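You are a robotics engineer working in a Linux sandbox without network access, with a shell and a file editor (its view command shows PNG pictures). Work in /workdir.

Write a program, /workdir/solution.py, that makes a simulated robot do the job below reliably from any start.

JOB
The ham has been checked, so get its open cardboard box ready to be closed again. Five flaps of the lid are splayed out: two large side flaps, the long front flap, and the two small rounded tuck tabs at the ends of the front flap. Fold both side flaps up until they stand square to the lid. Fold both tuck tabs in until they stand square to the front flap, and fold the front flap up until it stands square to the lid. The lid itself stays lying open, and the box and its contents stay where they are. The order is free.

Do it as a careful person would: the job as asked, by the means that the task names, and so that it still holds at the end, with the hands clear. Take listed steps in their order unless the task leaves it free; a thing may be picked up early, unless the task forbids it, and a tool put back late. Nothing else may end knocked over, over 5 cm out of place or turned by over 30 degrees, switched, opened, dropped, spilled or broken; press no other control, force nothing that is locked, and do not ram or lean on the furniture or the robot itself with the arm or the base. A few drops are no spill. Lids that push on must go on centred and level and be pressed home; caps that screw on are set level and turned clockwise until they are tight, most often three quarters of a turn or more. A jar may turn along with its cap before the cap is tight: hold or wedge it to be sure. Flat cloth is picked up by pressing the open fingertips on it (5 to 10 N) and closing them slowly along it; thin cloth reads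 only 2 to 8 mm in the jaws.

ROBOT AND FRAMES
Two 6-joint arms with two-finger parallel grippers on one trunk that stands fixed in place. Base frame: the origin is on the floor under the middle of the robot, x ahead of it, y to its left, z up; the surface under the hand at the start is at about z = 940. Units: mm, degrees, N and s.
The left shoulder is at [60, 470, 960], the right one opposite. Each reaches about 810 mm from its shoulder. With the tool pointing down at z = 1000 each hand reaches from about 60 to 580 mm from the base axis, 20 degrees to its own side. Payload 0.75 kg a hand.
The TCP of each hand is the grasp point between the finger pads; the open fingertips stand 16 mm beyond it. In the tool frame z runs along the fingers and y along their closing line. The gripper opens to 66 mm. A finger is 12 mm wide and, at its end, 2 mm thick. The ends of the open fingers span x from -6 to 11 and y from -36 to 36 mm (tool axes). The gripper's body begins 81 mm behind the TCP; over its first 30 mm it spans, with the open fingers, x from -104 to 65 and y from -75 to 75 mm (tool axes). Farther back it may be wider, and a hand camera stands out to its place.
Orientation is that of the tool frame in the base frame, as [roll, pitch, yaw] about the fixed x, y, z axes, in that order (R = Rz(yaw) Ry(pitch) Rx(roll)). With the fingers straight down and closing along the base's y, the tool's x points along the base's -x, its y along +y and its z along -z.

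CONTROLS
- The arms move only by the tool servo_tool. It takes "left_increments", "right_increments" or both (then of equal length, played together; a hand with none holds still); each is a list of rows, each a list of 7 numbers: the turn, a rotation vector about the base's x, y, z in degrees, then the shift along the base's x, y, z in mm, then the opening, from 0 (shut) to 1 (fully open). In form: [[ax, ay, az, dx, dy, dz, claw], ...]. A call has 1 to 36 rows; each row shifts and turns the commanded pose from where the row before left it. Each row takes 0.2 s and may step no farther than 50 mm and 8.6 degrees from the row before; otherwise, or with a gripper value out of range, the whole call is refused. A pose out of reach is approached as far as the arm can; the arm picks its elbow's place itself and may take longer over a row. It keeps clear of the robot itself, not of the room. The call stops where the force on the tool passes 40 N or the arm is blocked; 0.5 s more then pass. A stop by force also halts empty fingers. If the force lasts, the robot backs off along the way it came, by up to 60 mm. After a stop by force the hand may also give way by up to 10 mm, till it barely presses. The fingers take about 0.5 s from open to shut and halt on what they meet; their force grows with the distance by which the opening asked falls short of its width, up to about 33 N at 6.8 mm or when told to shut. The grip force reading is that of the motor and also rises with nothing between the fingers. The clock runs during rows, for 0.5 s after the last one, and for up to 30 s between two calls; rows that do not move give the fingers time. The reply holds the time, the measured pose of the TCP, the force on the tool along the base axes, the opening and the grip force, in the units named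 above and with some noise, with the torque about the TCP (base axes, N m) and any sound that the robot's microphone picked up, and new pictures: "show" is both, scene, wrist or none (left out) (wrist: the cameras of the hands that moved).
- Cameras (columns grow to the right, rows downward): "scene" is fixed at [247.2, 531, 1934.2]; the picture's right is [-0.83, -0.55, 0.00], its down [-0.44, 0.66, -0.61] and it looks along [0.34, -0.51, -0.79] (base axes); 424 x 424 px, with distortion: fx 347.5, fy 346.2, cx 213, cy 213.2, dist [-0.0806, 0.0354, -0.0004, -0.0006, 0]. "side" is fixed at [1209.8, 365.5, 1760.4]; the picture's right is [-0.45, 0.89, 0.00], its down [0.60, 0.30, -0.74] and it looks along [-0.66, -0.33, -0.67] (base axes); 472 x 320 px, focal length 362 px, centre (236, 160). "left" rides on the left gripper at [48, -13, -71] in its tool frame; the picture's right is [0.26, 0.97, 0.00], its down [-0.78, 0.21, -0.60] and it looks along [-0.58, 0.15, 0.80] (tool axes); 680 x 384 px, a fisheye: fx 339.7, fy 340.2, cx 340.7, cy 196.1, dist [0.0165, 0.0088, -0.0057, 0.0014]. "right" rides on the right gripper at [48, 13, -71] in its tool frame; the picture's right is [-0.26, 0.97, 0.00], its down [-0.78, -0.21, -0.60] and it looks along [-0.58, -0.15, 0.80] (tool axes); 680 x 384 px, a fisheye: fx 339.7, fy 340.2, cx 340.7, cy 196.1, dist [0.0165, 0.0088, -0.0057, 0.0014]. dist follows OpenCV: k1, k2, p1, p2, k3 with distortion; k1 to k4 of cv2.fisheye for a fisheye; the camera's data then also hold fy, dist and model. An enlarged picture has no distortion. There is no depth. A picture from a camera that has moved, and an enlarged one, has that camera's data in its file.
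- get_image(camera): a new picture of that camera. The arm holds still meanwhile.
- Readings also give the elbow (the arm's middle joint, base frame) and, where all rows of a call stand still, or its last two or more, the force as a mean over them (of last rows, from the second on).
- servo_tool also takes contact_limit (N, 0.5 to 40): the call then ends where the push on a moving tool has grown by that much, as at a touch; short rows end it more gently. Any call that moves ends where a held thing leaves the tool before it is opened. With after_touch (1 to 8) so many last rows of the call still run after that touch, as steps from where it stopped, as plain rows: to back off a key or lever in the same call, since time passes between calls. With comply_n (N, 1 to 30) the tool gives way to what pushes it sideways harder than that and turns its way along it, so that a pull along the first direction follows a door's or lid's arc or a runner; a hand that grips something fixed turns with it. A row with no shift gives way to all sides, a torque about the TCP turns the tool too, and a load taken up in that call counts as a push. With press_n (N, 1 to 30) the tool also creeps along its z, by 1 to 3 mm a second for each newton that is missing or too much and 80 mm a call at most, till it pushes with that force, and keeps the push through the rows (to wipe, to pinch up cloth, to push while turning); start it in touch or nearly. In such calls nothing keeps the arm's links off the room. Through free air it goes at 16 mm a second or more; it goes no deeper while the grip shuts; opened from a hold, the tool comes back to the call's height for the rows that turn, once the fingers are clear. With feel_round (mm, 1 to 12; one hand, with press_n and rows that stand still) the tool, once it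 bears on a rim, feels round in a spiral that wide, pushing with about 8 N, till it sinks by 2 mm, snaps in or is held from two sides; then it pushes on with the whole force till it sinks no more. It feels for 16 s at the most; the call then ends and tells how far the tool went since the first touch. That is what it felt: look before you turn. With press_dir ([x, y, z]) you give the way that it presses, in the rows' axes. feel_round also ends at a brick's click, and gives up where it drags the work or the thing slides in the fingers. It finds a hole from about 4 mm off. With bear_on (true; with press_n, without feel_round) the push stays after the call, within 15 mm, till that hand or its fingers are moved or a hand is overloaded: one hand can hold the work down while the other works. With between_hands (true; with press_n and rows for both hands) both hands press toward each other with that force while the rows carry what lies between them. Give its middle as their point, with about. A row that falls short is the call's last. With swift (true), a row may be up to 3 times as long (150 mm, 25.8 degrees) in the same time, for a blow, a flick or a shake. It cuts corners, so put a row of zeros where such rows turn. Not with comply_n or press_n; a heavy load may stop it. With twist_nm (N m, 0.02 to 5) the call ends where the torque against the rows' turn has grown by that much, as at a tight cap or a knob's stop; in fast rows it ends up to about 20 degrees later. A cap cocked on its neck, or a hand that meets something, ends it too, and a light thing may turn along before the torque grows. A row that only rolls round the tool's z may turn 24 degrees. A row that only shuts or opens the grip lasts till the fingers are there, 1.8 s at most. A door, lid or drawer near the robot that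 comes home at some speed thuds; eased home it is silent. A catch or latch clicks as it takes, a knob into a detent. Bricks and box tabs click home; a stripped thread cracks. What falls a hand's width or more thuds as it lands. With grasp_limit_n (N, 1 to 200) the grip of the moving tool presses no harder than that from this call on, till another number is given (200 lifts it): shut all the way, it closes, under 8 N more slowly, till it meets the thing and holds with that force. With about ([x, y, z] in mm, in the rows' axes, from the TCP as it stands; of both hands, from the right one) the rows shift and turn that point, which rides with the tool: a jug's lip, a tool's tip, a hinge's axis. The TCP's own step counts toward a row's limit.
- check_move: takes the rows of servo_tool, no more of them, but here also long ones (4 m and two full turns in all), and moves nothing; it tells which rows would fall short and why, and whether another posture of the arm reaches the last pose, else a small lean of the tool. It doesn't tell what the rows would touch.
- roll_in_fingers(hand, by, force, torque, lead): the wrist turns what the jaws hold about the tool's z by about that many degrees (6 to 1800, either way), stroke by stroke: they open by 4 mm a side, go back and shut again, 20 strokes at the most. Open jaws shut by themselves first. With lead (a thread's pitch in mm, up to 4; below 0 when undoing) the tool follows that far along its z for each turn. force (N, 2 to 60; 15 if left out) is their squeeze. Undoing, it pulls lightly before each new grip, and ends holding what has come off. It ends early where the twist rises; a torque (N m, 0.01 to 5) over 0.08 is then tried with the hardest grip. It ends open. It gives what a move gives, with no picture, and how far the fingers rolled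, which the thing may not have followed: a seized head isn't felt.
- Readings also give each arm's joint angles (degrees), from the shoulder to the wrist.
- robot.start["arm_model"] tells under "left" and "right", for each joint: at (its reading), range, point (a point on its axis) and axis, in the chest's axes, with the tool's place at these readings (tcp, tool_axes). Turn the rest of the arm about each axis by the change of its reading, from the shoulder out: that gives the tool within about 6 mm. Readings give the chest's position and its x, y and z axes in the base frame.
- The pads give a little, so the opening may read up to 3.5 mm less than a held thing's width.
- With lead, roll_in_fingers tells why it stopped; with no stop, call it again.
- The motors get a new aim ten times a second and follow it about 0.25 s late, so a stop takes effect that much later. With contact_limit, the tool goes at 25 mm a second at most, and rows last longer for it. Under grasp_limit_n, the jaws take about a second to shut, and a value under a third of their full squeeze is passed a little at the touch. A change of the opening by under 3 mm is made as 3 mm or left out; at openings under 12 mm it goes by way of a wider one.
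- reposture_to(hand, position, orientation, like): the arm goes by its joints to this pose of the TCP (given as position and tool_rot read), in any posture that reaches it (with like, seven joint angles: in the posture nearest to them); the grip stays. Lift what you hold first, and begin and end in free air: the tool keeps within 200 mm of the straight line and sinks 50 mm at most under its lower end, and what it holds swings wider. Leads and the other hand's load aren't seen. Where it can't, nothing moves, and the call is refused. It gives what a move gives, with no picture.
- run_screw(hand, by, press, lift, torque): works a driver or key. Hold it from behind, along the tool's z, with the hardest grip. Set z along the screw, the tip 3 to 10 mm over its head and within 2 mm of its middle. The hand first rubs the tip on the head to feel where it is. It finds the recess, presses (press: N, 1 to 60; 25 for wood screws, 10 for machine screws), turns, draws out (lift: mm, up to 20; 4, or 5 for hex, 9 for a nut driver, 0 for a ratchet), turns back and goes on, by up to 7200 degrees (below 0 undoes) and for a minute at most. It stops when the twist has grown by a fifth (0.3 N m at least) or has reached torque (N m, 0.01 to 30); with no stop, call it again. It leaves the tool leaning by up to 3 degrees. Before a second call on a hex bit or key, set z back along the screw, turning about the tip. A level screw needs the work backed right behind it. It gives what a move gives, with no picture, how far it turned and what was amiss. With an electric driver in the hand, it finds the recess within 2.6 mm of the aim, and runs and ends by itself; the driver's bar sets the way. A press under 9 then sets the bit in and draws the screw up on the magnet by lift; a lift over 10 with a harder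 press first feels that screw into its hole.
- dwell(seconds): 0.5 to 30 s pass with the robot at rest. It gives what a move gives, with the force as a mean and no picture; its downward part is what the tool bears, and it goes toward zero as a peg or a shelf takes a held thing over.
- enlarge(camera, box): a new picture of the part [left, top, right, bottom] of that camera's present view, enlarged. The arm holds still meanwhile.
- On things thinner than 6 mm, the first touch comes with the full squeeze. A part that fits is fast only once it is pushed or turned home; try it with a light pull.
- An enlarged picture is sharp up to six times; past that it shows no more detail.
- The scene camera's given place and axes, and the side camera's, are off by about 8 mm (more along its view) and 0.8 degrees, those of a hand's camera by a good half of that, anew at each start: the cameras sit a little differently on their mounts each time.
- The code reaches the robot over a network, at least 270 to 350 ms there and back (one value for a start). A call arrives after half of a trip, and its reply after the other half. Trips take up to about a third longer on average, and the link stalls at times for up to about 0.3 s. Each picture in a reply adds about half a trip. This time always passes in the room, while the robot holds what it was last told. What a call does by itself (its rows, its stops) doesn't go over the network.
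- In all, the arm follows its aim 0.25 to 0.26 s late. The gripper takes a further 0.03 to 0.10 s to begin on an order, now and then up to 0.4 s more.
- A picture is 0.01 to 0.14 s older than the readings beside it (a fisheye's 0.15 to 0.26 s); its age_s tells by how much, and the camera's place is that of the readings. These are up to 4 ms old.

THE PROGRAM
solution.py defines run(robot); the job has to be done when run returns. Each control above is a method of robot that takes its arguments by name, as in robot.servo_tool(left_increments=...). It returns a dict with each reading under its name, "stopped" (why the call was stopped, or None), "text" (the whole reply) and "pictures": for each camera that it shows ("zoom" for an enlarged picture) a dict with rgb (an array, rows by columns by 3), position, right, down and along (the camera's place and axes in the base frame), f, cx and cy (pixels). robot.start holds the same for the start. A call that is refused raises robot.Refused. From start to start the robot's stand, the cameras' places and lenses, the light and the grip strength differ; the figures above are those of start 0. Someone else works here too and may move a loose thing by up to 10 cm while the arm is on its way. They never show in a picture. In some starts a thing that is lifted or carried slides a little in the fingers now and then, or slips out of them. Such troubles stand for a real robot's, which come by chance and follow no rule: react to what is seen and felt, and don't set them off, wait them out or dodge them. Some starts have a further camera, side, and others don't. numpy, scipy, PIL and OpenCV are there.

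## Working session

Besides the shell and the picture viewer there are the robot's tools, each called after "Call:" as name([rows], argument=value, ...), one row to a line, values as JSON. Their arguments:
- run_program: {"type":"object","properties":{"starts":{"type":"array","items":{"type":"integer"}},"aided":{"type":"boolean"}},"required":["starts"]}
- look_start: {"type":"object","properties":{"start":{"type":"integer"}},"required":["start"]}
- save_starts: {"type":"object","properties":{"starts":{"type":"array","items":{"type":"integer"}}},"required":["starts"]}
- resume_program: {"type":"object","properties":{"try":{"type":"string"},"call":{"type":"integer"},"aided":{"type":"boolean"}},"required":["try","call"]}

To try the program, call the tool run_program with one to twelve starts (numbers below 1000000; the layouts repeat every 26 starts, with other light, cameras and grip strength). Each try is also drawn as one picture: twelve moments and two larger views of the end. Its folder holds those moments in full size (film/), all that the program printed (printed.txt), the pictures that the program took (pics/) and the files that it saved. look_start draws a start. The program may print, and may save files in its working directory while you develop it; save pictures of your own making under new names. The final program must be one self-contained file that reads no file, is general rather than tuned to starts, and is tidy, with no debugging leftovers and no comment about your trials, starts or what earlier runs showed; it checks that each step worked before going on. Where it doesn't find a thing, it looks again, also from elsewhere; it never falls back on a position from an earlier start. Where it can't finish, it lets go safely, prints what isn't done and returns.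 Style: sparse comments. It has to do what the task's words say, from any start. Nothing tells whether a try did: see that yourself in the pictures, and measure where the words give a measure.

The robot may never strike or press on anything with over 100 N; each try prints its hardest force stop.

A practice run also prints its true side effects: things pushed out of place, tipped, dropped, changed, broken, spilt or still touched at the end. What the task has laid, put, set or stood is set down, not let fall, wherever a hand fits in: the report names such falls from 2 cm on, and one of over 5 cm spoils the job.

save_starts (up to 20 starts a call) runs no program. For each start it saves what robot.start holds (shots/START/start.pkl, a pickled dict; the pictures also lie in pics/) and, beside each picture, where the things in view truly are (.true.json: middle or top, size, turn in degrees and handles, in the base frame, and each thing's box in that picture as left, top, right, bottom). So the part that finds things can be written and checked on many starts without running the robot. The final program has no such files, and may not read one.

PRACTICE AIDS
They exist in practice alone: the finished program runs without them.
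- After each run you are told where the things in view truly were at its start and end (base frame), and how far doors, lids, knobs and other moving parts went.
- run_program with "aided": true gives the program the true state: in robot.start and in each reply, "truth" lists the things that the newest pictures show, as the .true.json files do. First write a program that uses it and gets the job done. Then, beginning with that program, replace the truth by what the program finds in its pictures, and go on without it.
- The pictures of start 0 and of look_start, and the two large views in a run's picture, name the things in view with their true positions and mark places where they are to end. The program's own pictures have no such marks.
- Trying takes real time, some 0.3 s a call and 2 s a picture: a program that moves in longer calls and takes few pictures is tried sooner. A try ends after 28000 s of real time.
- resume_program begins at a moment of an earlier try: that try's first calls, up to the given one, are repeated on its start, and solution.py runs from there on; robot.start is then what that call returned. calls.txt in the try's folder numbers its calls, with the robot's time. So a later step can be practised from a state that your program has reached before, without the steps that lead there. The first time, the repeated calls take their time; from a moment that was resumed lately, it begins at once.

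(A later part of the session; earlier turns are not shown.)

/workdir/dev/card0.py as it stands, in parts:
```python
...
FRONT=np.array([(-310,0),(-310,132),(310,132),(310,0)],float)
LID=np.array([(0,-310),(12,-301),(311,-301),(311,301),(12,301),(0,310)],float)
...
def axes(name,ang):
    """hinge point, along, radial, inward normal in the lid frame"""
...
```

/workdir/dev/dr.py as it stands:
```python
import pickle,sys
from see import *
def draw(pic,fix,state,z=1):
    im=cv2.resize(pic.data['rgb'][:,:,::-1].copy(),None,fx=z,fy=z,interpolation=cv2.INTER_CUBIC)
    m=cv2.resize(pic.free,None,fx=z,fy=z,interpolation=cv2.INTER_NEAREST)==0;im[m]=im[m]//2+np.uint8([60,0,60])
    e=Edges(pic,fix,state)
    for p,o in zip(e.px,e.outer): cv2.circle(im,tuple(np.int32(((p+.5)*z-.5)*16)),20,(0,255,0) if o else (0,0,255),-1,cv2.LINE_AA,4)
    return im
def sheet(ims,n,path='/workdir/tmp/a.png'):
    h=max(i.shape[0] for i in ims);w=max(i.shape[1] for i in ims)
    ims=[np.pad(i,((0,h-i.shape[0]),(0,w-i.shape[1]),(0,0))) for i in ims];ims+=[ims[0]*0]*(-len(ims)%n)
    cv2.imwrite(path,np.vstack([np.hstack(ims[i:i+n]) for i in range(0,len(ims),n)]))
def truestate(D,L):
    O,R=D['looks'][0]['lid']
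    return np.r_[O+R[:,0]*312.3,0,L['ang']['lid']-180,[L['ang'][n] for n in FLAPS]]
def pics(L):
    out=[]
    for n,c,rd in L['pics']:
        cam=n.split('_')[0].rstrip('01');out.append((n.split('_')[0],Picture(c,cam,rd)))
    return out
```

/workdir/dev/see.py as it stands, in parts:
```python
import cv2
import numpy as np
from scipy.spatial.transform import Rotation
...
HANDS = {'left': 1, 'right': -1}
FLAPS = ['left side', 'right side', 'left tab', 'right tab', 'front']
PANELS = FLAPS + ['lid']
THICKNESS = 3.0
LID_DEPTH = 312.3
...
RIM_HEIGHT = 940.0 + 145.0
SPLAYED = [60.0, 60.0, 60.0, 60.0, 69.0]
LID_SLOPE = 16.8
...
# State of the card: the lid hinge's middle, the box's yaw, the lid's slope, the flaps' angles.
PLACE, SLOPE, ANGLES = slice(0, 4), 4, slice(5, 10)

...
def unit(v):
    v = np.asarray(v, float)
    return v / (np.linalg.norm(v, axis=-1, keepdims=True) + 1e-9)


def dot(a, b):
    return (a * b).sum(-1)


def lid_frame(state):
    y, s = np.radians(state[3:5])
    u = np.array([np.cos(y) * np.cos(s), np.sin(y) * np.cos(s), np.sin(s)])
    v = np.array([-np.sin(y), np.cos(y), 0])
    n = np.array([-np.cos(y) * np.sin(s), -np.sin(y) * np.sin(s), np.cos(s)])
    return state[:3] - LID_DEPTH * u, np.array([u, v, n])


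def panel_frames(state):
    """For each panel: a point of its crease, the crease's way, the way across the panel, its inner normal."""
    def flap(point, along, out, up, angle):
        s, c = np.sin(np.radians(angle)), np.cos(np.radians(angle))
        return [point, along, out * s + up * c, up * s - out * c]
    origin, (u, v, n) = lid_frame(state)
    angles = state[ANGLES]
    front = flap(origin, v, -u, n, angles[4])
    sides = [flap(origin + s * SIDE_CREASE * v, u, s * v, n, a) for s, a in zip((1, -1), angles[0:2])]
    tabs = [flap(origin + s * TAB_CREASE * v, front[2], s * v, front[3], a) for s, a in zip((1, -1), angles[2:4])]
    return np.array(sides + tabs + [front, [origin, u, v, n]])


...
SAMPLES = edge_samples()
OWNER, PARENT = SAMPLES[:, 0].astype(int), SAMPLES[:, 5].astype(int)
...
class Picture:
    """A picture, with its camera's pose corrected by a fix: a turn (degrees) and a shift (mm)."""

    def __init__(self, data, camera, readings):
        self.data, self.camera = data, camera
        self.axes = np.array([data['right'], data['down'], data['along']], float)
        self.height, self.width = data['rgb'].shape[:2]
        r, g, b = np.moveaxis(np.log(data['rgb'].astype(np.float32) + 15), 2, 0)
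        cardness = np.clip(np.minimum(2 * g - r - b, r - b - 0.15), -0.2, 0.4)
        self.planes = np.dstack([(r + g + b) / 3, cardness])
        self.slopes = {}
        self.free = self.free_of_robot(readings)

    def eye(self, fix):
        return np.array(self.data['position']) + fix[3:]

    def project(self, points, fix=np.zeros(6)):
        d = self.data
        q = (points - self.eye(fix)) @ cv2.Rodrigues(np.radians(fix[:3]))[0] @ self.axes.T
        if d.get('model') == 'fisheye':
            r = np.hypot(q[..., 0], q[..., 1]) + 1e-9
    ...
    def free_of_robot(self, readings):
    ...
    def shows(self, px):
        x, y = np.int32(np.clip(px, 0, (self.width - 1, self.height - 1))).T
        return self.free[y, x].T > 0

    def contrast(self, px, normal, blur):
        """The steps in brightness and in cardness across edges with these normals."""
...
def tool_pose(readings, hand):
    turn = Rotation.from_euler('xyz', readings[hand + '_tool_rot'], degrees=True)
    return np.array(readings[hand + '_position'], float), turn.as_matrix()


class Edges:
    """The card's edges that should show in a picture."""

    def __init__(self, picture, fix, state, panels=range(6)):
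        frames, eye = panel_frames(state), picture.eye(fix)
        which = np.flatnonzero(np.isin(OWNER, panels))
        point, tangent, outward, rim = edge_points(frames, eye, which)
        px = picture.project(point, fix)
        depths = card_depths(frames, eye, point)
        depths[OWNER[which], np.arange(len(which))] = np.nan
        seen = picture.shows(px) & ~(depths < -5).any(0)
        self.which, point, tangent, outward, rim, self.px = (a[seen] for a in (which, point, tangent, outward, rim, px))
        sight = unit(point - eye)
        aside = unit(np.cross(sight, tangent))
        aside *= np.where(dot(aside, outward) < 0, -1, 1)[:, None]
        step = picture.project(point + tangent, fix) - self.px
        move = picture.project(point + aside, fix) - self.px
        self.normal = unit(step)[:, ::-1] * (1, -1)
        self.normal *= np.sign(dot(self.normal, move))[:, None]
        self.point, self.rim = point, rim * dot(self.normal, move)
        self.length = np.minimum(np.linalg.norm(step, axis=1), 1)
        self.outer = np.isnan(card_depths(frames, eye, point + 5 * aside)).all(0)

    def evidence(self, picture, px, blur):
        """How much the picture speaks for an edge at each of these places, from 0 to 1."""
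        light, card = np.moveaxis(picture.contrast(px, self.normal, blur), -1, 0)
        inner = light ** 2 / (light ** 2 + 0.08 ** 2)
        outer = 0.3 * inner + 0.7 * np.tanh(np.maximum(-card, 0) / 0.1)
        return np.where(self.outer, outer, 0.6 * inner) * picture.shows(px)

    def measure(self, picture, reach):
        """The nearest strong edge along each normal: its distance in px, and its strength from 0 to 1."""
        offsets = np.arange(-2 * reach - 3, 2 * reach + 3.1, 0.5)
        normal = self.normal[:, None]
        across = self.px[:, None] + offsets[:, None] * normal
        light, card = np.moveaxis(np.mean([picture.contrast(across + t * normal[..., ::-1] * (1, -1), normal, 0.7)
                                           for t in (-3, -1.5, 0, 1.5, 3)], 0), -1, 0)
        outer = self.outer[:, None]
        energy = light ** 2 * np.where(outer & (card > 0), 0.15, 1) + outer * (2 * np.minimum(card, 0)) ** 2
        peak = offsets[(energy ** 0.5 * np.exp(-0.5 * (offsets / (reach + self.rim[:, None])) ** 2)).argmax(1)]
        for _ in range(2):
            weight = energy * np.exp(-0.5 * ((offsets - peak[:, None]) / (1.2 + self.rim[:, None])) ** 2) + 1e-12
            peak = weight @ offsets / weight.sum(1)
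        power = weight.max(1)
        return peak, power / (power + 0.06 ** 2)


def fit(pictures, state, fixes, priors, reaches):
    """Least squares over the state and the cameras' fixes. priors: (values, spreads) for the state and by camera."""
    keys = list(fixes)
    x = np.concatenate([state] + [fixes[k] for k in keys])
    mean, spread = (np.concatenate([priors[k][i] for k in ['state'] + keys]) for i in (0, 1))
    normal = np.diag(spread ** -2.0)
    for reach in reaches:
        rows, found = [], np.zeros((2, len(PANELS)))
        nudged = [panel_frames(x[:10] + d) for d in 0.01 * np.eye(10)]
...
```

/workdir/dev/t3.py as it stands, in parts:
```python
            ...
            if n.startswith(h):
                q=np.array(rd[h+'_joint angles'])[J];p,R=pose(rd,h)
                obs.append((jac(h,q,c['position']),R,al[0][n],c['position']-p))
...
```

```bash
cd /workdir/dev && python - <<'E'
s=open('see.py').read()
s=s.replace("""        self.slopes = {}
        self.free""","""        self.slopes, self.readings = {}, readings
        self.free""")
s=s[:s.index('def fit(')]
open('see1.py','w').write(s)
E
cat > track.py <<'E'
from see1 import *


def changed(state, index, value):
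    state = state.copy()
    state[index] = value
    return state


class Fit:
    """Least squares over the card's state and the cameras' fixes. A prior is a pair: values, spreads."""

    def __init__(self, pictures, state, prior, reaches):
        keys = list(dict.fromkeys(p.key for p in pictures))
        first = [next(p for p in pictures if p.key == key) for key in keys]
        x = np.concatenate([state] + [p.fix for p in first])
        mean, spread = (np.concatenate([prior[i]] + [p.prior[i] for p in first]) for i in (0, 1))
        owns = [10 + 6 * keys.index(p.key) + np.arange(6) for p in pictures]
        for reach in reaches:
            parts = [self.rows(p, x, own, reach) for p, own in zip(pictures, owns)]
            jacobian, offset, noise, strength, length, panel = map(np.concatenate, zip(*parts))
            step = np.zeros(len(x))
            for _ in range(4):
                miss = (offset - jacobian @ step) / (noise + 0.6 * reach)
                w = strength * length / 4 / noise ** 2 / (1 + miss ** 2) ** 2
                normal = jacobian.T @ (jacobian * w[:, None]) + np.diag(spread ** -2.0)
                step = np.linalg.solve(normal, jacobian.T @ (w * offset) + (mean - x) / spread ** 2)
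            x = x + step
            for picture, own in zip(pictures, owns):
                picture.fix = x[own]
        self.state, self.doubt = x[:10], np.sqrt(np.diag(np.linalg.inv(normal)))[:10]

        def share(groups, count):
            hits = strength * length * (abs(offset) < noise + 1)
            return np.bincount(groups, hits, count) / (np.bincount(groups, length, count) + 3)
        self.panels_found = share(panel, len(PANELS))
        self.pictures_found = share(np.repeat(range(len(parts)), [len(p[1]) for p in parts]), len(parts))

    @staticmethod
    def rows(picture, x, own, reach):
        state = x[:10]
        edges = Edges(picture, state)
        offset, strength = edges.measure(reach)
        panel, places = OWNER[edges.which], np.c_[np.ones(len(offset)), SAMPLES[edges.which, 1:3]]
        moves = np.array([panel_frames(state + d) for d in 0.01 * np.eye(10)]) - panel_frames(state)
        px = [*picture.project(edges.point + (moves[:, panel, :3] * places[..., None]).sum(2))]
        px += [picture.project(edges.point, d) for d in 0.01 * np.eye(6)]
        jacobian = np.zeros((len(offset), len(x)))
        jacobian[:, np.r_[:10, own]] = dot(np.array(px) - edges.px, edges.normal).T / 0.01
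        return jacobian, offset, np.hypot(0.7, edges.rim), strength, edges.length, panel


def aim(picture, state, span):
    """Searches the turn of the camera that lays the card's edges on the picture's."""
    for span, step, blur in ((span, min(1, span / 6), 3.5), (min(1.5, span / 4), min(0.5, span / 12), 2.0)):
        edges = Edges(picture, state)
        grid = np.arange(-span, span + 0.01, step)
        turns = np.stack(np.meshgrid(grid, grid, grid[::2] * 0.7), -1).reshape(-1, 3) @ picture.axes
        flow = np.array([picture.project(edges.point, d) - edges.px for d in np.eye(6)[:3]])
        score = edges.evidence(edges.px + np.tensordot(turns, flow, 1), blur) @ edges.length
        picture.fix = picture.fix + np.r_[turns[(score - 1e-3 * dot(turns, turns)).argmax()], 0, 0, 0]


def search(pictures, shape):
    """The place on the table where a card of this shape best suits the pictures."""
    grid = np.arange(-70, 71, 14.0)
    shifts = np.stack(np.meshgrid(grid, grid, 0), -1).reshape(-1, 3)
    best, most = None, -1
    for x, y, yaw in product(range(680, 1200, 150), range(-225, 250, 150), range(-24, 25, 4)):
        state, score = changed(shape, PLACE, (x, y, shape[2], yaw)), 0
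        for picture in pictures:
            edges = Edges(picture, state)
            px = picture.project(edges.point + shifts[:, None])
            score = score + edges.evidence(px, 3.5) @ (edges.length * np.where(edges.outer, 1, 0.3))
        if score.max() > most:
            state[:3] += shifts[score.argmax()]
            best, most = state, score.max()
    return best


def scan(pictures, state, index, values, panels):
    """The state with the one value that best suits the pictures."""
    scores = []
    for value in values:
        views = [Edges(p, changed(state, index, value), panels) for p in pictures]
        scores.append(sum((e.evidence(e.px, 2.0) - 0.25) @ e.length for e in views) - 0.05 * abs(value - state[index]))
    return changed(state, index, values[np.argmax(scores)])


def track(pictures, state, spread):
    """Fits the card to the pictures, whatever has become of its hinges."""
    angles = np.arange(-25, 100, 1.5)
    state = scan(pictures, state, SLOPE, np.arange(-10, 24, 0.75), (0, 1, LID))
    state = scan(pictures, state, ANGLE + FRONT, angles, (2, 3, FRONT))
    for flap in range(4):
        state = scan(pictures, state, ANGLE + flap, angles, (flap,))
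    return Fit(pictures, state, (state, np.r_[spread, 5, [10] * 5]), (4, 3, 2, 1.5, 1, 1))


class Arm:
    """An arm's readings, corrected by what its camera shows: joint offsets, a shift, and the camera's mount."""

    SPREAD = np.array([1, 1, 1, 1, 2, 2, 2] + [8] * 3 + [0.45] * 3 + [4.5] * 3)

    def __init__(self, hand, model):
        self.hand, self.model = hand, model
        self.error = np.zeros(len(self.SPREAD))

    def effects(self, readings, point):
        """The turn and the shift of a point on the hand for a unit of each error."""
        turn, origin = np.array(readings['chest axes']).T, np.array(readings['chest position'], float)
        columns = []
        for at, on, axis, angle in zip(*(self.model[k] for k in ('at', 'point', 'axis')),
                                       readings[self.hand + '_joint angles']):
            pivot, axis = origin + turn @ on, turn @ unit(axis)
            columns.append(np.r_[axis, np.radians(np.cross(axis, point - pivot))])
            joint = rotation(axis * (angle - at))
            turn, origin = joint @ turn, pivot + joint @ (origin - pivot)
        tool = tool_pose(readings, self.hand)[1]
        return np.c_[np.array(columns).T, np.eye(6)[:, 3:], np.kron(np.eye(2), tool)]

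    def pose(self, readings):
        tcp, tool = tool_pose(readings, self.hand)
        fix = self.effects(readings, tcp)[:, :-6] @ self.error[:-6]
        return tcp + fix[3:], rotation(fix[:3]) @ tool

    def camera_fix(self, data, readings):
        return self.effects(readings, np.array(data['position'])) @ self.error

    def calibrate(self, pictures):
        weights = np.tile(np.repeat([1 / 0.3, 1 / 2.0], 3), len(pictures))
        a = np.vstack([self.effects(p.readings, np.array(p.data['position'])) for p in pictures]) * weights[:, None]
        b = np.concatenate([p.fix for p in pictures]) * weights
        self.error = np.linalg.solve(a.T @ a + np.diag(self.SPREAD ** -2.0), a.T @ b)
E
python - <<'E'
s=open('/workdir/dev/see1.py').read()
s=s.replace("import cv2\n","from itertools import product\n\nimport cv2\n",1)
s=s.replace("PLACE, SLOPE, ANGLES = slice(0, 4), 4, slice(5, 10)","PLACE, SLOPE, ANGLE = slice(0, 4), 4, 5")
s=s.replace("angles = state[ANGLES]","angles = state[ANGLE:]")
s=s.replace("THICKNESS = 3.0","SIDES, TABS, FRONT, LID = (0, 1), (2, 3), 4, 5\nTHICKNESS = 3.0")
s=s.replace('''def lid_frame''','''def rotation(vector):
    return cv2.Rodrigues(np.radians(vector))[0]


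def lid_frame''')
s=s.replace('''    def __init__(self, data, camera, readings):
        self.data, self.camera = data, camera
''','''    def __init__(self, data, camera, readings, fix, spread):
        self.data, self.camera, self.fix = data, camera, np.zeros(6)
''')
s=s.replace('''        self.free = self.free_of_robot(readings)

    def eye(self, fix):
        return np.array(self.data['position']) + fix[3:]

    def project(self, points, fix=np.zeros(6)):
        d = self.data
        q = (points - self.eye(fix)) @ cv2.Rodrigues(np.radians(fix[:3]))[0] @ self.axes.T
''','''        self.free = self.free_of_robot(readings)
        self.key = self if camera in HANDS else camera
        self.fix, self.prior = fix, (fix, np.repeat(spread, 3))

    def project(self, points, nudge=0):
        d, fix = self.data, self.fix + nudge
        q = (points - d['position'] - fix[3:]) @ rotation(fix[:3]) @ self.axes.T
''')
s=s.replace('''    def __init__(self, picture, fix, state, panels=range(6)):
        frames, eye = panel_frames(state), picture.eye(fix)''','''    def __init__(self, picture, state, panels=range(6)):
        self.picture = picture
        frames, eye = panel_frames(state), picture.data['position'] + picture.fix[3:]''')
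s=s.replace("picture.project(point, fix)","picture.project(point)").replace("point + tangent, fix)","point + tangent)").replace("point + aside, fix)","point + aside)")
s=s.replace("def evidence(self, picture, px, blur)","def evidence(self, px, blur)").replace("np.moveaxis(picture.contrast(px, self.normal","np.moveaxis(self.picture.contrast(px, self.normal").replace("* picture.shows(px)\n\n    def measure(self, picture, reach)","* self.picture.shows(px)\n\n    def measure(self, reach)")
s=s.replace('''        light, card = np.moveaxis(np.mean([picture.contrast(across + t * normal[..., ::-1] * (1, -1), normal, 0.7)
                                           for t in (-3, -1.5, 0, 1.5, 3)], 0), -1, 0)
''','''        steps = [self.picture.contrast(across + t * normal[..., ::-1] * (1, -1), normal, 0.7)
                 for t in (-3, -1.5, 0, 1.5, 3)]
        light, card = np.moveaxis(np.mean(steps, 0), -1, 0)
''')
open('/workdir/dev/see1.py','w').write(s)
E
cat > t6.py <<'E'
from track import *
import pickle,glob,time,sys
np.set_printoptions(precision=1,suppress=True,linewidth=220)
def truestate(D,L):
    O,R=D['looks'][0]['lid']
    return np.r_[O+R[:,0]*312.3,0,L['ang']['lid']-180,[L['ang'][n] for n in FLAPS]]
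SHAPE=np.array([0,0,RIM_HEIGHT,0,LID_SLOPE,*SPLAYED])
def first(D,side,shift=0):
    S=D['start'];cams=['scene','side'][:1+side]
    P=[Picture(S['pictures'][c],c,S,np.zeros(6),(.5,5)) for c in cams]
    st=search(P[:1],SHAPE)
    for p in P: aim(p,st,2)
    F=Fit(P,st,(st,np.r_[30,30,10,5,1,[5.]*5]),(6,4,3,2,1.5,1,1))
    return F.state,{p.camera:p.fix for p in P}
def pics(L,side,arms,fixes,hs,fs):
    out=[]
    for n,c,rd in L['pics']:
        cam=n.split('_')[0].rstrip('01')
        if cam=='side' and not side: continue
        out.append(Picture(c,cam,rd,arms[cam].camera_fix(c,rd),hs) if cam in HANDS else Picture(c,cam,rd,fixes[cam],fs))
    return out
def calib(D,side,st,fixes,shift=0):
    arms={h:Arm(h,D['start']['arm_model'][h]) for h in HANDS}
    P=pics(D['looks'][0],side,arms,fixes,(3,8),(.5,5))
    for p in P:
        if p.camera in HANDS: aim(p,st,13)
        else: p.prior=(np.zeros(6),p.prior[1])
    F=Fit(P,st,(st,np.r_[30,30,10,5,1,[3.]*5]),(10,8,6,4,3,2,1.5,1,1))
    for h in HANDS: arms[h].calibrate([p for p in P if p.camera==h])
    return F,arms,{p.camera:p.fix for p in P if p.camera not in HANDS}
if __name__=='__main__':
  side=int(sys.argv[1])
  for r in sorted(glob.glob('../runs/01[23]_*')):
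    D=pickle.load(open(r+'/data.pkl','rb'));t=time.time()
    st,fixes=first(D,side);T=truestate(D,D['looks'][0])
    F,arms,fixes=calib(D,side,st,fixes)
    print(r,(st-T)[:4],'->',F.state-T,F.pictures_found*10,'%.1fs'%(time.time()-t))
    st=F.state
    for L in D['looks'][1:]:
        t=time.time();P=pics(L,side,arms,fixes,(1,4),(.05,.7));T=truestate(D,L)
        F=track(P,st,(1,1,1,.1));st=F.state
        print('   ',T[4:],'err',(st-T)[4:],'doubt',F.doubt[4:]*10,'found',F.panels_found*10,F.pictures_found.min().round(2),'dfix',np.abs([p.fix-p.prior[0] for p in P[:4]]).reshape(4,2,3).max((0,2)),'%.1fs'%(time.time()-t),flush=True)
E
(OMP_NUM_THREADS=1 python t6.py 1 > ../tmp/o1.txt 2>&1 &) ; OMP_NUM_THREADS=1 python t6.py 0 > ../tmp/o0.txt 2>&1; cat ../tmp/o0.txt
```

```text
../runs/012_start0 [-1.7  7.3 -4.2  0.3] -> [-0.4 -2.6 -0.6  0.1 -0.3  0.1  0.3 -0.6 -0.5  1. ] [8.8 7.9 8.3 8.1 9.2 8.2] 3.5s
    [15.5 14.  14.2 60.1 60.1 69.2] err [-0.3  0.  -0.2 -0.3 -0.5  1.1] doubt [1.5 2.4 2.6 4.4 4.4 3.5] found [8.1 8.8 8.1 9.2 9.  9.6] 0.76 dfix [0.4 2. ] 2.1s
    [15.5 -0.9 -0.2 60.2 60.2 69.2] err [-0.4 -0.5 -0.2 -0.1 -0.4  1.3] doubt [1.5 2.7 2.3 4.6 4.5 3.6] found [8.4 8.4 8.7 9.2 9.  9.6] 0.81 dfix [0.4 3.5] 2.1s
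    [ 8.5 -0.9 -0.2 60.3 60.3 53. ] err [-0.3 -0.2 -0.  -0.1 -0.1  0.9] doubt [1.4 2.5 2.3 3.1 2.8 2.1] found [8.5 8.3 9.1 9.  8.9 9.5] 0.83 dfix [0.6 3.6] 2.1s
    [ 7.6 -0.9 -0.2 60.3 60.3 15.2] err [ 0.1 -0.5 -0.  -0.5 -0.3 -0.7] doubt [1.4 2.4 2.3 3.5 2.9 1.7] found [8.3 8.5 9.  9.4 9.6 9.4] 0.86 dfix [0.6 4.3] 2.1s
    [15.6 -0.9 -0.2 60.3 60.3 16.6] err [ 0.4 -0.5 -0.2 -0.4 -0.2 -0.2] doubt [1.6 2.5 2.3 4.  3.2 1.9] found [8.5 8.4 8.6 8.7 9.4 9.5] 0.87 dfix [0.8 5.3] 2.1s
    [15.7 -0.9 -0.2 60.3 60.3  0.1] err [-0.1 -0.5 -0.1 -0.2 -0.2 -0.3] doubt [1.6 2.3 2.3 3.6 3.  1.9] found [8.3 8.2 9.5 9.7 9.7 9.6] 0.89 dfix [0.5 4.2] 2.1s
    [15.7 -0.9 -0.2 10.3  9.8  0.1] err [-0.2 -0.4 -0.4  0.3 -0.1 -0.3] doubt [1.6 2.4 2.5 2.9 2.9 1.7] found [8.3 8.  8.6 8.7 9.7 9.5] 0.83 dfix [0.5 3.8] 2.2s
    [15.7 -0.9 -0.2 -2.  -0.6  0.1] err [-0.2 -0.6 -0.6  0.1  0.  -0.4] doubt [1.6 2.5 2.5 3.1 3.  1.8] found [8.3 8.  7.7 8.5 9.7 9.6] 0.81 dfix [0.3 3.1] 2.1s
../runs/012_start7 [ 8.6 -2.5 -2.9 -0.1] -> [-1.  -0.6  0.1 -0.  -0.5  0.2  0.2 -0.3 -0.3  0.3] [7.9 8.8 8.1 8.3 8.8 9.5] 3.2s
    [15.8 14.9 15.5 60.1 60.1 69.2] err [-0.6  0.4 -0.4 -0.2 -0.3  0.2] doubt [1.  2.8 2.2 4.  4.  2.5] found [8.4 8.6 9.  8.9 9.2 9.6] 0.85 dfix [0.3 1.3] 2.1s
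    [15.9  0.8  0.  60.2 60.2 69.2] err [-0.6 -0.  -0.4 -0.1 -0.3  0.4] doubt [1.  2.7 2.1 4.  3.9 2.6] found [7.9 8.9 8.9 9.3 9.2 9.5] 0.81 dfix [0.3 3.1] 2.1s
    [ 9.   0.8  0.  60.2 60.2 55.4] err [-0.5  0.  -0.5 -0.  -0.2  0.6] doubt [1.  2.5 2.  2.8 3.  2.3] found [8.6 9.1 8.8 9.1 9.2 9.4] 0.86 dfix [0.5 3.5] 2.1s
    [ 8.   0.8  0.  60.3 60.3 13.6] err [-0.6 -0.  -0.4 -0.1 -0.4 -0.5] doubt [1.1 2.6 2.  3.4 3.  1.8] found [8.  9.1 9.2 9.3 9.7 9.4] 0.87 dfix [0.5 4. ] 2.1s
    [18.   0.8  0.  60.3 60.3 15. ] err [-0.4 -0.  -0.8 -0.2 -0.5 -0.4] doubt [1.1 2.6 2.1 3.9 3.4 1.9] found [8.2 8.8 8.8 9.6 9.7 9.5] 0.85 dfix [0.5 5.3] 2.1s
    [17.3  0.8  0.  60.3 60.3  0. ] err [-0.6  0.1 -0.7 -0.  -0.4 -0.5] doubt [1.1 2.6 1.9 3.5 2.9 1.8] found [7.9 8.7 9.5 9.5 9.7 9.5] 0.86 dfix [0.4 3.5] 2.2s
    [17.3  0.8  0.  12.  13.5  0. ] err [-0.7  0.2 -0.7  0.4  0.  -0.4] doubt [1.1 2.6 1.9 3.1 2.4 1.7] found [7.8 8.9 8.3 9.  9.7 9.5] 0.79 dfix [0.4 3.4] 2.2s
    [17.2  0.8  0.  -0.1 -0.1  0. ] err [-0.1  0.6 -0.9  1.   0.2  1.1] doubt [1.2 2.6 2.  3.3 2.6 2.5] found [8.1 8.5 6.1 6.6 6.6 9.5] 0.68 dfix [0.4 3.4] 2.2s
../runs/013_start12 [ 2.2 -5.1  6.2 -0.1] -> [ 0.  -3.4  3.4 -0.2 -0.1  0.3  0.4 -0.1  0.   0.1] [7.8 8.9 8.2 8.4 8.3 9.6] 3.2s
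    [14.9 16.3 12.3 60.1 60.1 69.2] err [-0.1  0.   0.4  0.3  0.3 -0.1] doubt [1.1 2.4 2.  4.2 4.  3. ] found [8.7 9.1 9.1 9.3 8.9 9.5] 0.86 dfix [0.3 2.1] 2.3s
    [14.9 -0.4 -0.4 60.2 60.2 69.2] err [ 0.  -0.  -0.2  0.3  0.2  0.2] doubt [1.1 2.4 2.2 4.3 4.3 3.1] found [8.6 8.8 9.  9.3 9.  9.3] 0.84 dfix [0.3 3.6] 2.2s
    [10.1 -0.4 -0.4 60.2 60.2 49.2] err [ 0.1 -0.1 -0.3 -0.  -0.4  1.1] doubt [1.2 2.3 2.1 3.4 3.  2.2] found [8.7 8.9 9.3 8.9 8.2 9.4] 0.81 dfix [0.5 4.3] 2.2s
    [ 9.6 -0.4 -0.4 60.2 60.2 13.1] err [ 0.1 -0.1 -0.3 -0.1 -0.4 -0.7] doubt [1.3 2.3 2.2 3.5 3.  1.7] found [8.4 8.8 9.  9.1 9.8 9.2] 0.89 dfix [0.5 5.2] 2.1s
    [16.6 -0.4 -0.4 60.3 60.3 14.3] err [ 0.1 -0.2 -0.4 -0.2 -0.6 -0.3] doubt [1.3 2.4 2.2 4.2 3.3 2. ] found [8.5 8.5 8.9 9.2 9.5 9.4] 0.85 dfix [0.6 5. ] 2.0s
    [16.1 -0.4 -0.4 60.3 60.3  0.6] err [ 0.  -0.1 -0.5 -0.1 -0.5 -0.5] doubt [1.3 2.3 2.1 3.6 3.  1.7] found [8.4 8.3 9.5 9.5 9.8 9.4] 0.9 dfix [0.5 4.8] 1.9s
    [16.1 -0.4 -0.4 13.7  5.6  0.6] err [ 0.  -0.3 -0.5  0.1  0.1 -0.5] doubt [1.3 2.5 2.1 2.9 2.4 1.7] found [8.2 8.5 8.6 9.  9.8 9.4] 0.86 dfix [0.4 3.3] 1.9s
    [16.  -0.4 -0.4 -0.8  0.   0.6] err [ 0.1 -0.5 -0.6  0.1 -0.1 -0.6] doubt [1.3 2.5 2.2 3.  2.6 1.7] found [8.1 8.5 8.  8.4 9.8 9.4] 0.79 dfix [0.4 3.1] 1.8s
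../runs/013_start14 [-0.8  1.9  9.3  0.6] -> [-1.6  4.2  2.5  0.2 -0.2  0.2  0.1 -0.1 -0.1  0.1] [8.6 8.3 8.6 8.8 9.5 9.5] 2.4s
    [15.6 14.1 16.9 60.1 60.1 69.2] err [-0.3  0.1 -0.1  0.3 -0.3  0.2] doubt [0.9 1.9 2.5 4.2 4.4 2.5] found [8.7 8.8 7.8 9.4 9.1 9.7] 0.83 dfix [0.4 2.2] 1.8s
    [15.6 -1.2 -1.2 60.2 60.2 69.2] err [-0.3 -0.9  0.3  0.1 -0.1  0.2] doubt [1.  2.  2.6 4.4 4.9 2.6] found [8.5 8.  9.4 9.3 9.  9.7] 0.83 dfix [0.4 3.9] 1.7s
    [ 8.9 -1.2 -1.2 60.3 60.3 53.5] err [-0.2 -0.6 -0.1 -0.1 -0.1 -0. ] doubt [0.9 2.  2.5 3.1 3.3 2. ] found [8.8 8.1 9.3 9.2 9.2 9.6] 0.85 dfix [0.4 4.7] 1.8s
    [ 7.7 -1.2 -1.2 60.3 60.3 16. ] err [-0.2 -0.6  0.1 -0.3 -0.  -0.7] doubt [1.  2.  2.5 3.2 3.7 1.8] found [8.7 8.1 9.3 8.6 9.8 9.6] 0.87 dfix [0.3 4.1] 1.8s
    [15.8 -1.2 -1.2 60.3 60.3 18.4] err [-0.1 -0.8  0.2 -0.4 -0.1 -0.4] doubt [1.  2.1 2.6 4.4 4.8 2.4] found [8.7 8.4 9.3 9.1 9.  9.6] 0.81 dfix [0.5 4.1] 1.7s
    [15.6 -1.2 -1.2 60.3 60.3  1.2] err [-0.3 -0.7  0.6 -0.2 -0.  -0.8] doubt [1.  1.9 2.5 3.2 3.9 1.8] found [8.8 8.1 9.6 9.6 9.7 9.6] 0.9 dfix [0.4 4. ] 1.7s
    [15.6 -1.2 -1.2 11.2 16.7  1.2] err [-0.4 -0.7  0.7  0.2  0.2 -0.7] doubt [1.  1.9 2.5 2.4 3.3 1.8] found [8.6 7.8 9.3 8.1 9.6 9.7] 0.79 dfix [0.3 4. ] 1.7s
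    [15.6 -1.2 -1.2 -2.2 -1.7  1.2] err [-0.5 -0.9  0.6 -0.   0.4 -0.7] doubt [1.  1.9 2.6 2.5 3.4 1.9] found [8.6 8.1 8.8 7.  9.7 9.6] 0.75 dfix [0.3 2.5] 1.7s
../runs/013_start15 [1.1 5.9 9.4 0.3] -> [-3.3 -0.1  5.9  0.1 -0.1  0.2  0.4 -1.  -0.7  1.3] [8.7 8.4 8.7 8.6 9.6 9.1] 2.5s
    [14.9 12.7 11.1 60.1 60.1 69.2] err [-0.2 -0.1 -0.1 -0.5 -0.6  1.3] doubt [1.3 2.4 2.2 4.7 3.9 3.1] found [8.8 8.8 7.4 9.4 9.3 9.7] 0.84 dfix [0.4 2. ] 1.8s
    [14.9  0.4 -0.3 60.2 60.2 69.2] err [-0.3 -0.7 -0.1 -0.5 -0.5  1.6] doubt [1.3 2.8 2.3 4.9 4.1 3.1] found [9.1 8.5 7.9 9.4 9.2 9.7] 0.86 dfix [0.4 2.8] 1.8s
    [ 8.5  0.4 -0.3 60.3 60.3 53. ] err [-0.2 -0.5  0.1 -0.2  0.1  0.1] doubt [1.1 2.6 2.3 3.2 2.6 1.8] found [9.1 8.4 8.7 9.3 9.3 9.6] 0.88 dfix [0.4 3.9] 1.7s
    [ 7.9  0.4 -0.3 60.3 60.3 13.6] err [ 0.1 -0.4  0.  -0.3 -0.2 -0.8] doubt [1.2 2.5 2.4 3.6 2.7 1.7] found [9.  8.5 9.2 9.4 9.8 9.4] 0.91 dfix [0.6 3.9] 1.7s
    [16.9  0.4 -0.3 60.3 60.3 14.7] err [ 0.2 -0.5 -0.2 -0.4 -0.2 -0.8] doubt [1.5 2.7 2.4 4.3 3.2 1.9] found [9.2 8.4 9.1 9.2 9.7 9.6] 0.89 dfix [0.4 3.7] 1.7s
    [16.7  0.4 -0.3 60.3 60.3  0. ] err [-0.1 -0.6 -0.1 -0.2 -0.2 -0.4] doubt [1.4 2.5 2.3 3.5 2.7 1.8] found [8.8 8.1 9.5 9.6 9.8 9.5] 0.89 dfix [0.5 3.3] 1.7s
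    [16.6  0.4 -0.3  8.3  5.5  0. ] err [ 0.  -0.4 -0.1  0.1  0.1 -0.5] doubt [1.4 2.6 2.4 2.8 2.8 1.8] found [9.  8.4 8.5 8.8 9.8 9.6] 0.86 dfix [0.5 4.5] 1.7s
    [16.3  0.4 -0.3 -0.1 -0.1  0. ] err [ 0.  -0.5 -0.4  0.2  0.  -0.5] doubt [1.4 2.7 2.4 2.9 2.9 1.8] found [8.8 8.6 8.  9.1 9.8 9.6] 0.84 dfix [0.4 3. ] 1.6s
../runs/013_start2 [8.1 8.7 3.7 0.1] -> [-2.3  2.5  1.6 -0.2  0.   0.2 -0.1 -0.  -0.5  0.2] [9.2 8.5 8.9 8.8 9.3 9.4] 2.3s
    [16.  16.3 12.6 60.2 60.2 69.2] err [-0.1  0.3  0.1  0.  -0.1  0.3] doubt [1.  2.8 2.1 4.4 3.7 2.8] found [9.2 9.1 9.3 9.5 9.3 9.6] 0.89 dfix [0.3 2.7] 1.7s
    [16.   0.2 -0.6 60.2 60.2 69.2] err [-0.2 -0.9  0.2 -0.  -0.   0.6] doubt [1.  2.5 2.3 4.3 3.7 2.8] found [8.7 8.9 9.3 9.5 9.2 9.6] 0.85 dfix [0.4 2.7] 1.6s
    [ 9.8  0.2 -0.6 60.3 60.3 54.2] err [ 0.1 -0.7 -0.2 -0.1  0.1  0.3] doubt [1.  2.5 2.1 3.1 2.6 2.1] found [8.8 8.7 9.5 9.3 9.7 9.6] 0.85 dfix [0.3 4. ] 1.6s
    [ 8.3  0.2 -0.6 60.3 60.3 14.8] err [ 0.  -0.7  0.  -0.5  0.1 -0.5] doubt [1.1 2.5 2.3 3.5 3.  1.8] found [8.8 8.3 8.9 9.3 9.8 9.4] 0.86 dfix [0.2 3.2] 1.6s
    [16.9  0.2 -0.6 60.3 60.3 16.9] err [ 0.1 -0.7 -0.1 -0.6 -0.  -0.3] doubt [1.1 2.6 2.3 4.2 3.5 2.1] found [8.6 8.8 8.7 9.1 9.7 9.6] 0.85 dfix [0.5 4.4] 1.7s
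    [16.7  0.2 -0.6 60.3 60.3  0.5] err [-0.2 -0.7  0.1 -0.3  0.  -0.3] doubt [1.1 2.4 2.3 3.6 3.  1.7] found [8.5 8.1 9.5 9.6 9.8 9.6] 0.83 dfix [0.3 3.2] 1.7s
    [16.7  0.2 -0.6 16.  10.3  0.5] err [-0.2 -0.5 -0.2 -0.  -0.1 -0.3] doubt [1.1 2.3 2.4 2.8 2.7 1.7] found [8.7 8.3 9.4 8.6 9.8 9.7] 0.81 dfix [0.4 4.5] 1.7s
    [16.6  0.2 -0.6 -1.2  0.4  0.5] err [-0.2 -0.7 -0.1 -0.   0.2 -0.4] doubt [1.1 2.5 2.5 2.9 2.7 1.7] found [8.4 7.7 8.  9.2 9.8 9.7] 0.8 dfix [0.3 3.2] 1.6s
../runs/013_start5 [ 9.3  8.7 -0.2 -0.1] -> [ 3.9  2.1  1.2  0.2  0.1  0.1  0.  -0.1 -0.2  0.2] [9.  8.6 9.1 8.7 9.3 9.2] 2.6s
    [15.9  7.2 17.3 60.1 60.1 69.2] err [ 0.1  0.1 -0.1  0.4 -0.   0.1] doubt [1.  2.1 2.5 3.3 4.2 2.5] found [8.6 8.7 9.4 9.3 9.3 9.6] 0.85 dfix [0.6 2.3] 2.2s
    [15.9  1.3  0.4 60.2 60.2 69.2] err [ 0.  -0.7 -0.2  0.2  0.3  0.3] doubt [1.  2.1 2.5 3.4 4.2 2.6] found [8.9 8.3 9.4 9.3 9.3 9.6] 0.84 dfix [0.5 3.5] 2.3s
    [ 8.   1.3  0.4 60.3 60.3 54.9] err [ 0.2 -0.5 -0.1 -0.1  0.2  0.1] doubt [1.  2.  2.3 2.5 2.9 2. ] found [9.2 8.5 9.6 9.3 9.4 9.5] 0.88 dfix [0.7 4.6] 2.1s
    [ 6.8  1.3  0.4 60.3 60.3 17.2] err [ 0.1 -0.7 -0.2 -0.4 -0.2 -0.5] doubt [1.1 2.1 2.3 2.8 3.6 1.8] found [9.2 8.6 9.1 9.  9.7 9.2] 0.88 dfix [0.6 4.2] 2.2s
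    [15.8  1.3  0.4 60.3 60.3 17.9] err [ 0.6 -0.7 -0.2 -0.5 -0.3 -0.3] doubt [1.  2.1 2.5 3.3 3.8 2. ] found [9.3 8.3 9.5 9.3 9.7 9.5] 0.87 dfix [0.5 3.4] 1.8s
    [15.8  1.3  0.4 60.3 60.3 -1.1] err [ 0.  -0.7  0.  -0.1 -0.1 -0.4] doubt [1.1 1.9 2.3 2.7 3.7 1.8] found [9.2 8.1 9.7 9.6 9.5 9.6] 0.87 dfix [0.8 5.5] 1.7s
    [15.8  1.3  0.4 -1.7 18.5 -1.1] err [ 0.  -0.8 -0.   0.1  0.2 -0.3] doubt [1.1 2.1 2.4 2.7 3.1 1.8] found [8.9 8.3 8.  9.1 9.4 9.6] 0.82 dfix [0.6 4.7] 1.7s
    [15.8  1.3  0.4 -1.7  1.6 -1.1] err [-0.  -0.8 -0.1  0.1  0.2 -0.4] doubt [1.1 2.1 2.5 2.7 3.1 1.8] found [8.8 8.4 8.  7.9 9.5 9.6] 0.8 dfix [0.6 4.4] 1.7s
../runs/013_start9 [-2.6  8.3  6.9  0.1] -> [ 1.1  2.   4.3  0.2  0.4  0.2 -0.4 -0.1 -0.7  0.2] [9.3 8.9 9.  9.2 9.6 9.6] 2.4s
    [15.7 18.4 16.9 60.1 60.1 69.2] err [ 0.4 -0.4  0.2  0.  -0.3  0.3] doubt [1.  2.3 2.1 4.6 4.2 2.6] found [9.3 8.  8.3 9.5 9.3 9.6] 0.86 dfix [0.3 2.3] 1.7s
    [15.8  0.1 -0.  60.2 60.2 69.2] err [ 0.4 -0.8  0.4  0.3 -0.   0.4] doubt [1.  2.  2.1 4.5 4.2 2.6] found [9.1 8.2 9.4 9.6 9.4 9.5] 0.87 dfix [0.4 2.6] 1.7s
    [10.2  0.1 -0.  60.3 60.3 52.6] err [ 0.5 -0.6  0.2 -0.1 -0.2  0. ] doubt [1.  2.  1.9 3.4 3.1 2. ] found [9.3 8.9 9.5 9.5 9.7 9.4] 0.9 dfix [0.4 4. ] 1.7s
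    [ 9.7  0.1 -0.  60.3 60.3 13. ] err [ 0.4 -0.6  0.4 -0.3 -0.  -0.7] doubt [1.2 2.1 2.  3.4 3.2 1.6] found [9.  8.9 9.1 9.4 9.8 9.3] 0.89 dfix [0.4 2.8] 1.7s
    [16.9  0.1 -0.  60.3 60.3 14.5] err [ 0.7 -0.7  0.3 -0.3 -0.  -0.5] doubt [1.2 2.1 2.1 3.9 3.5 1.8] found [8.9 8.8 9.3 9.3 9.8 9.5] 0.9 dfix [0.5 4.9] 1.7s
    [17.   0.1 -0.  60.3 60.3  0.3] err [ 0.3 -0.7  0.5 -0.2 -0.  -0.8] doubt [1.2 2.  2.  3.4 3.1 1.7] found [9.  8.7 9.6 9.5 9.7 9.6] 0.89 dfix [0.4 3.5] 1.7s
    [17.   0.1 -0.  21.4 15.7  0.3] err [ 0.3  0.   0.7  0.3  0.4 -0.7] doubt [1.2 2.  2.  2.9 2.7 1.5] found [9.3 8.2 9.5 8.7 9.8 9.5] 0.81 dfix [0.6 5.7] 1.7s
    [16.9  0.1 -0.  -0.6 -0.2  0.3] err [ 0.3 -0.7  0.6 -0.1  0.5 -0.7] doubt [1.2 2.  2.1 2.9 3.3 1.6] found [9.1 8.2 8.1 7.4 9.8 9.6] 0.75 dfix [0.4 2.8] 1.7s
```

```bash
cd /workdir/dev && grep -v "^    " ../tmp/o1.txt; awk '/err/' ../tmp/o1.txt | sed 's/.*err \[//; s/\].*//' | python -c "
import sys,numpy as np
a=np.array([l.split() for l in sys.stdin],float);print(a.mean(0).round(2),a.std(0).round(2),abs(a).max(0))"
cat > t7.py <<'E'
from t6 import *
import track as TR
D=pickle.load(open('../runs/012_start7/data.pkl','rb'));side=0
st,fixes=first(D,side);F,arms,fixes=calib(D,side,st,fixes);st=F.state
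for L in D['looks'][1:]:
    P=pics(L,side,arms,fixes,(1,4),(.05,.7));T=truestate(D,L)
    if L is D['looks'][-1]:
        s=st;angles = np.arange(-25, 100, 1.5)
        s = scan(P, s, SLOPE, np.arange(-10, 24, 0.75), (0, 1, LID));print(s)
        s = scan(P, s, ANGLE + FRONT, angles, (2, 3, FRONT));print(s)
        s = scan(P, s, ANGLE + FRONT, angles, (FRONT,));print(s)
    F=track(P,st,(1,1,1,.1));st=F.state
print(st,T)
E
python t7.py
```

```text
../runs/012_start0 [-0.5  3.3 -3.9  0.2] -> [-1.  -0.8 -0.2  0.2 -0.2  0.1  0.2 -0.2 -0.3  0.5] [8.8 8.  8.4 8.1 9.2 8.2 9.3 8.5] 3.7s
../runs/012_start7 [ 3.2  0.1 -2.7 -0.1] -> [-1.3  0.7 -0.2  0.  -0.3  0.2  0.4 -0.2 -0.1  0.2] [7.9 8.8 8.1 8.3 8.9 9.5 8.  9.4] 3.2s
../runs/013_start12 [ 4.   1.2  6.3 -0.2] -> [ 1.1 -1.   3.2 -0.2  0.1  0.4  0.4 -0.1 -0.1  0.4] [7.8 8.9 8.2 8.4 8.3 9.6 8.5 8.9] 3.2s
../runs/013_start14 [-0.9  2.5  7.9  0.2] -> [-1.3  3.5  3.4  0.2 -0.1  0.2  0.1 -0.1 -0.3  0.2] [8.6 8.3 8.6 8.8 9.5 9.5 9.4 8.3] 2.5s
../runs/013_start15 [-8.6 -0.8  0.5 -0.1] -> [-7.3 -1.5  1.3  0.  -0.3  0.1  0.2 -0.4 -0.3  0.6] [8.7 8.4 9.  8.6 9.6 9.1 9.4 9.2] 2.4s
../runs/013_start2 [-3.   6.6  2.2 -0.1] -> [-2.7  4.   2.  -0.1  0.1  0.4  0.1  0.1 -0.4  0.2] [9.2 8.5 8.9 8.8 9.3 9.4 9.5 9.2] 3.1s
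../runs/013_start5 [ 5.1  8.8  3.6 -0.2] -> [ 2.4  4.1  3.  -0.1  0.1  0.3  0.  -0.1 -0.2  0.3] [9.  8.6 9.1 8.7 9.3 9.2 9.5 8.7] 2.7s
[-0.07 -0.34 -0.03 -0.04 -0.05 -0.14] [0.24 0.32 0.28 0.21 0.21 0.46] [0.6 0.9 0.7 0.5 0.6 0.8]
[ 914.7  -50.1 1085.4   -0.    17.8    1.    -0.7   12.4   13.5   -0.4]
[ 914.7  -50.1 1085.4   -0.    17.8    1.    -0.7   12.4   13.5    6.5]
[ 914.7  -50.1 1085.4   -0.    17.8    1.    -0.7   12.4   13.5    6.5]
[ 914.8  -50.  1085.7   -0.    17.1    1.4   -0.9    0.9    0.1    1.1] [ 916.   -49.5 1085.3    0.    17.2    0.8    0.    -0.1   -0.1    0. ]
```

```bash
cd /workdir/dev && cat > t7.py <<'E'
from t6 import *
D=pickle.load(open('../runs/012_start7/data.pkl','rb'));side=0
st,fixes=first(D,side);F,arms,fixes=calib(D,side,st,fixes);st=F.state
L=D['looks'][-1]
P=pics(L,side,arms,fixes,(1,4),(.05,.7));T=truestate(D,L)
s=np.array([ 914.7,  -50.1, 1085.4  , -0. ,   17.8  ,  1. ,   -0.7 ,  12.4  , 13.5 ,  -0.4])
for v in np.arange(-6,14,1.5):
    V=[Edges(p,changed(s,9,v),(FRONT,)) for p in P]
    print(v,np.array([(e.evidence(e.px,2.)-.25)@e.length for e in V]),[int(e.outer.sum()) for e in V],[len(e.outer) for e in V])
def draw(pic,state,z=1):
    im=cv2.resize(pic.data['rgb'][:,:,::-1].copy(),None,fx=z,fy=z,interpolation=cv2.INTER_CUBIC)
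    e=Edges(pic,state)
    for p,o in zip(e.px,e.outer): cv2.circle(im,tuple(np.int32(((p+.5)*z-.5)*16)),20,(0,255,0) if o else (0,0,255),-1,cv2.LINE_AA,4)
    return im
from dr import sheet
sheet([draw(p,s) for p in P],2)
E
python t7.py
```

```text
-6.0 [19.  24.1 20.  20.5  0.6  0.7] [32, 40, 93, 93, 36, 41] [47, 55, 178, 178, 71, 89]
-4.5 [23.  27.5 22.5 25.2  0.4  0.6] [32, 40, 93, 93, 36, 40] [46, 55, 178, 178, 71, 88]
-3.0 [23.7 29.6 33.8 35.   1.4  0.9] [32, 40, 93, 93, 35, 40] [46, 54, 178, 178, 70, 88]
-1.5 [22.7 29.2 34.3 35.7  5.   4.4] [32, 40, 93, 93, 35, 39] [45, 54, 178, 178, 70, 87]
0.0 [16.6 23.2 33.2 34.7 10.7 12.7] [32, 40, 92, 93, 34, 39] [45, 54, 178, 178, 69, 87]
1.5 [15.9 21.8 20.  22.4 15.8 21. ] [32, 40, 92, 92, 34, 39] [45, 53, 178, 178, 69, 87]
3.0 [16.1 21.8 18.9 20.6 17.8 25.2] [32, 40, 92, 92, 34, 38] [44, 53, 178, 178, 69, 86]
4.5 [16.1 21.7 20.2 21.  17.7 26.4] [32, 40, 92, 92, 33, 38] [44, 53, 178, 178, 68, 86]
6.0 [16.2 21.9 27.5 23.3 17.4 26. ] [32, 40, 95, 93, 33, 38] [44, 52, 178, 178, 68, 86]
7.5 [16.5 21.9 26.4 23.  14.8 24.1] [32, 40, 91, 80, 32, 38] [43, 52, 163, 163, 67, 86]
9.0 [16.5 22.  18.  21.8 12.5 22.1] [32, 40, 91, 91, 32, 38] [43, 52, 163, 163, 67, 86]
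10.5 [16.6 22.3  3.2  4.9 12.  18.6] [32, 40, 91, 91, 32, 38] [43, 51, 163, 163, 67, 86]
12.0 [16.6 22.2  5.7  5.  10.6 14. ] [32, 40, 91, 91, 31, 37] [43, 51, 163, 163, 66, 85]
13.5 [16.9 22.2  6.4  5.8  8.8 10.1] [32, 40, 91, 91, 31, 37] [42, 51, 163, 164, 66, 85]
```

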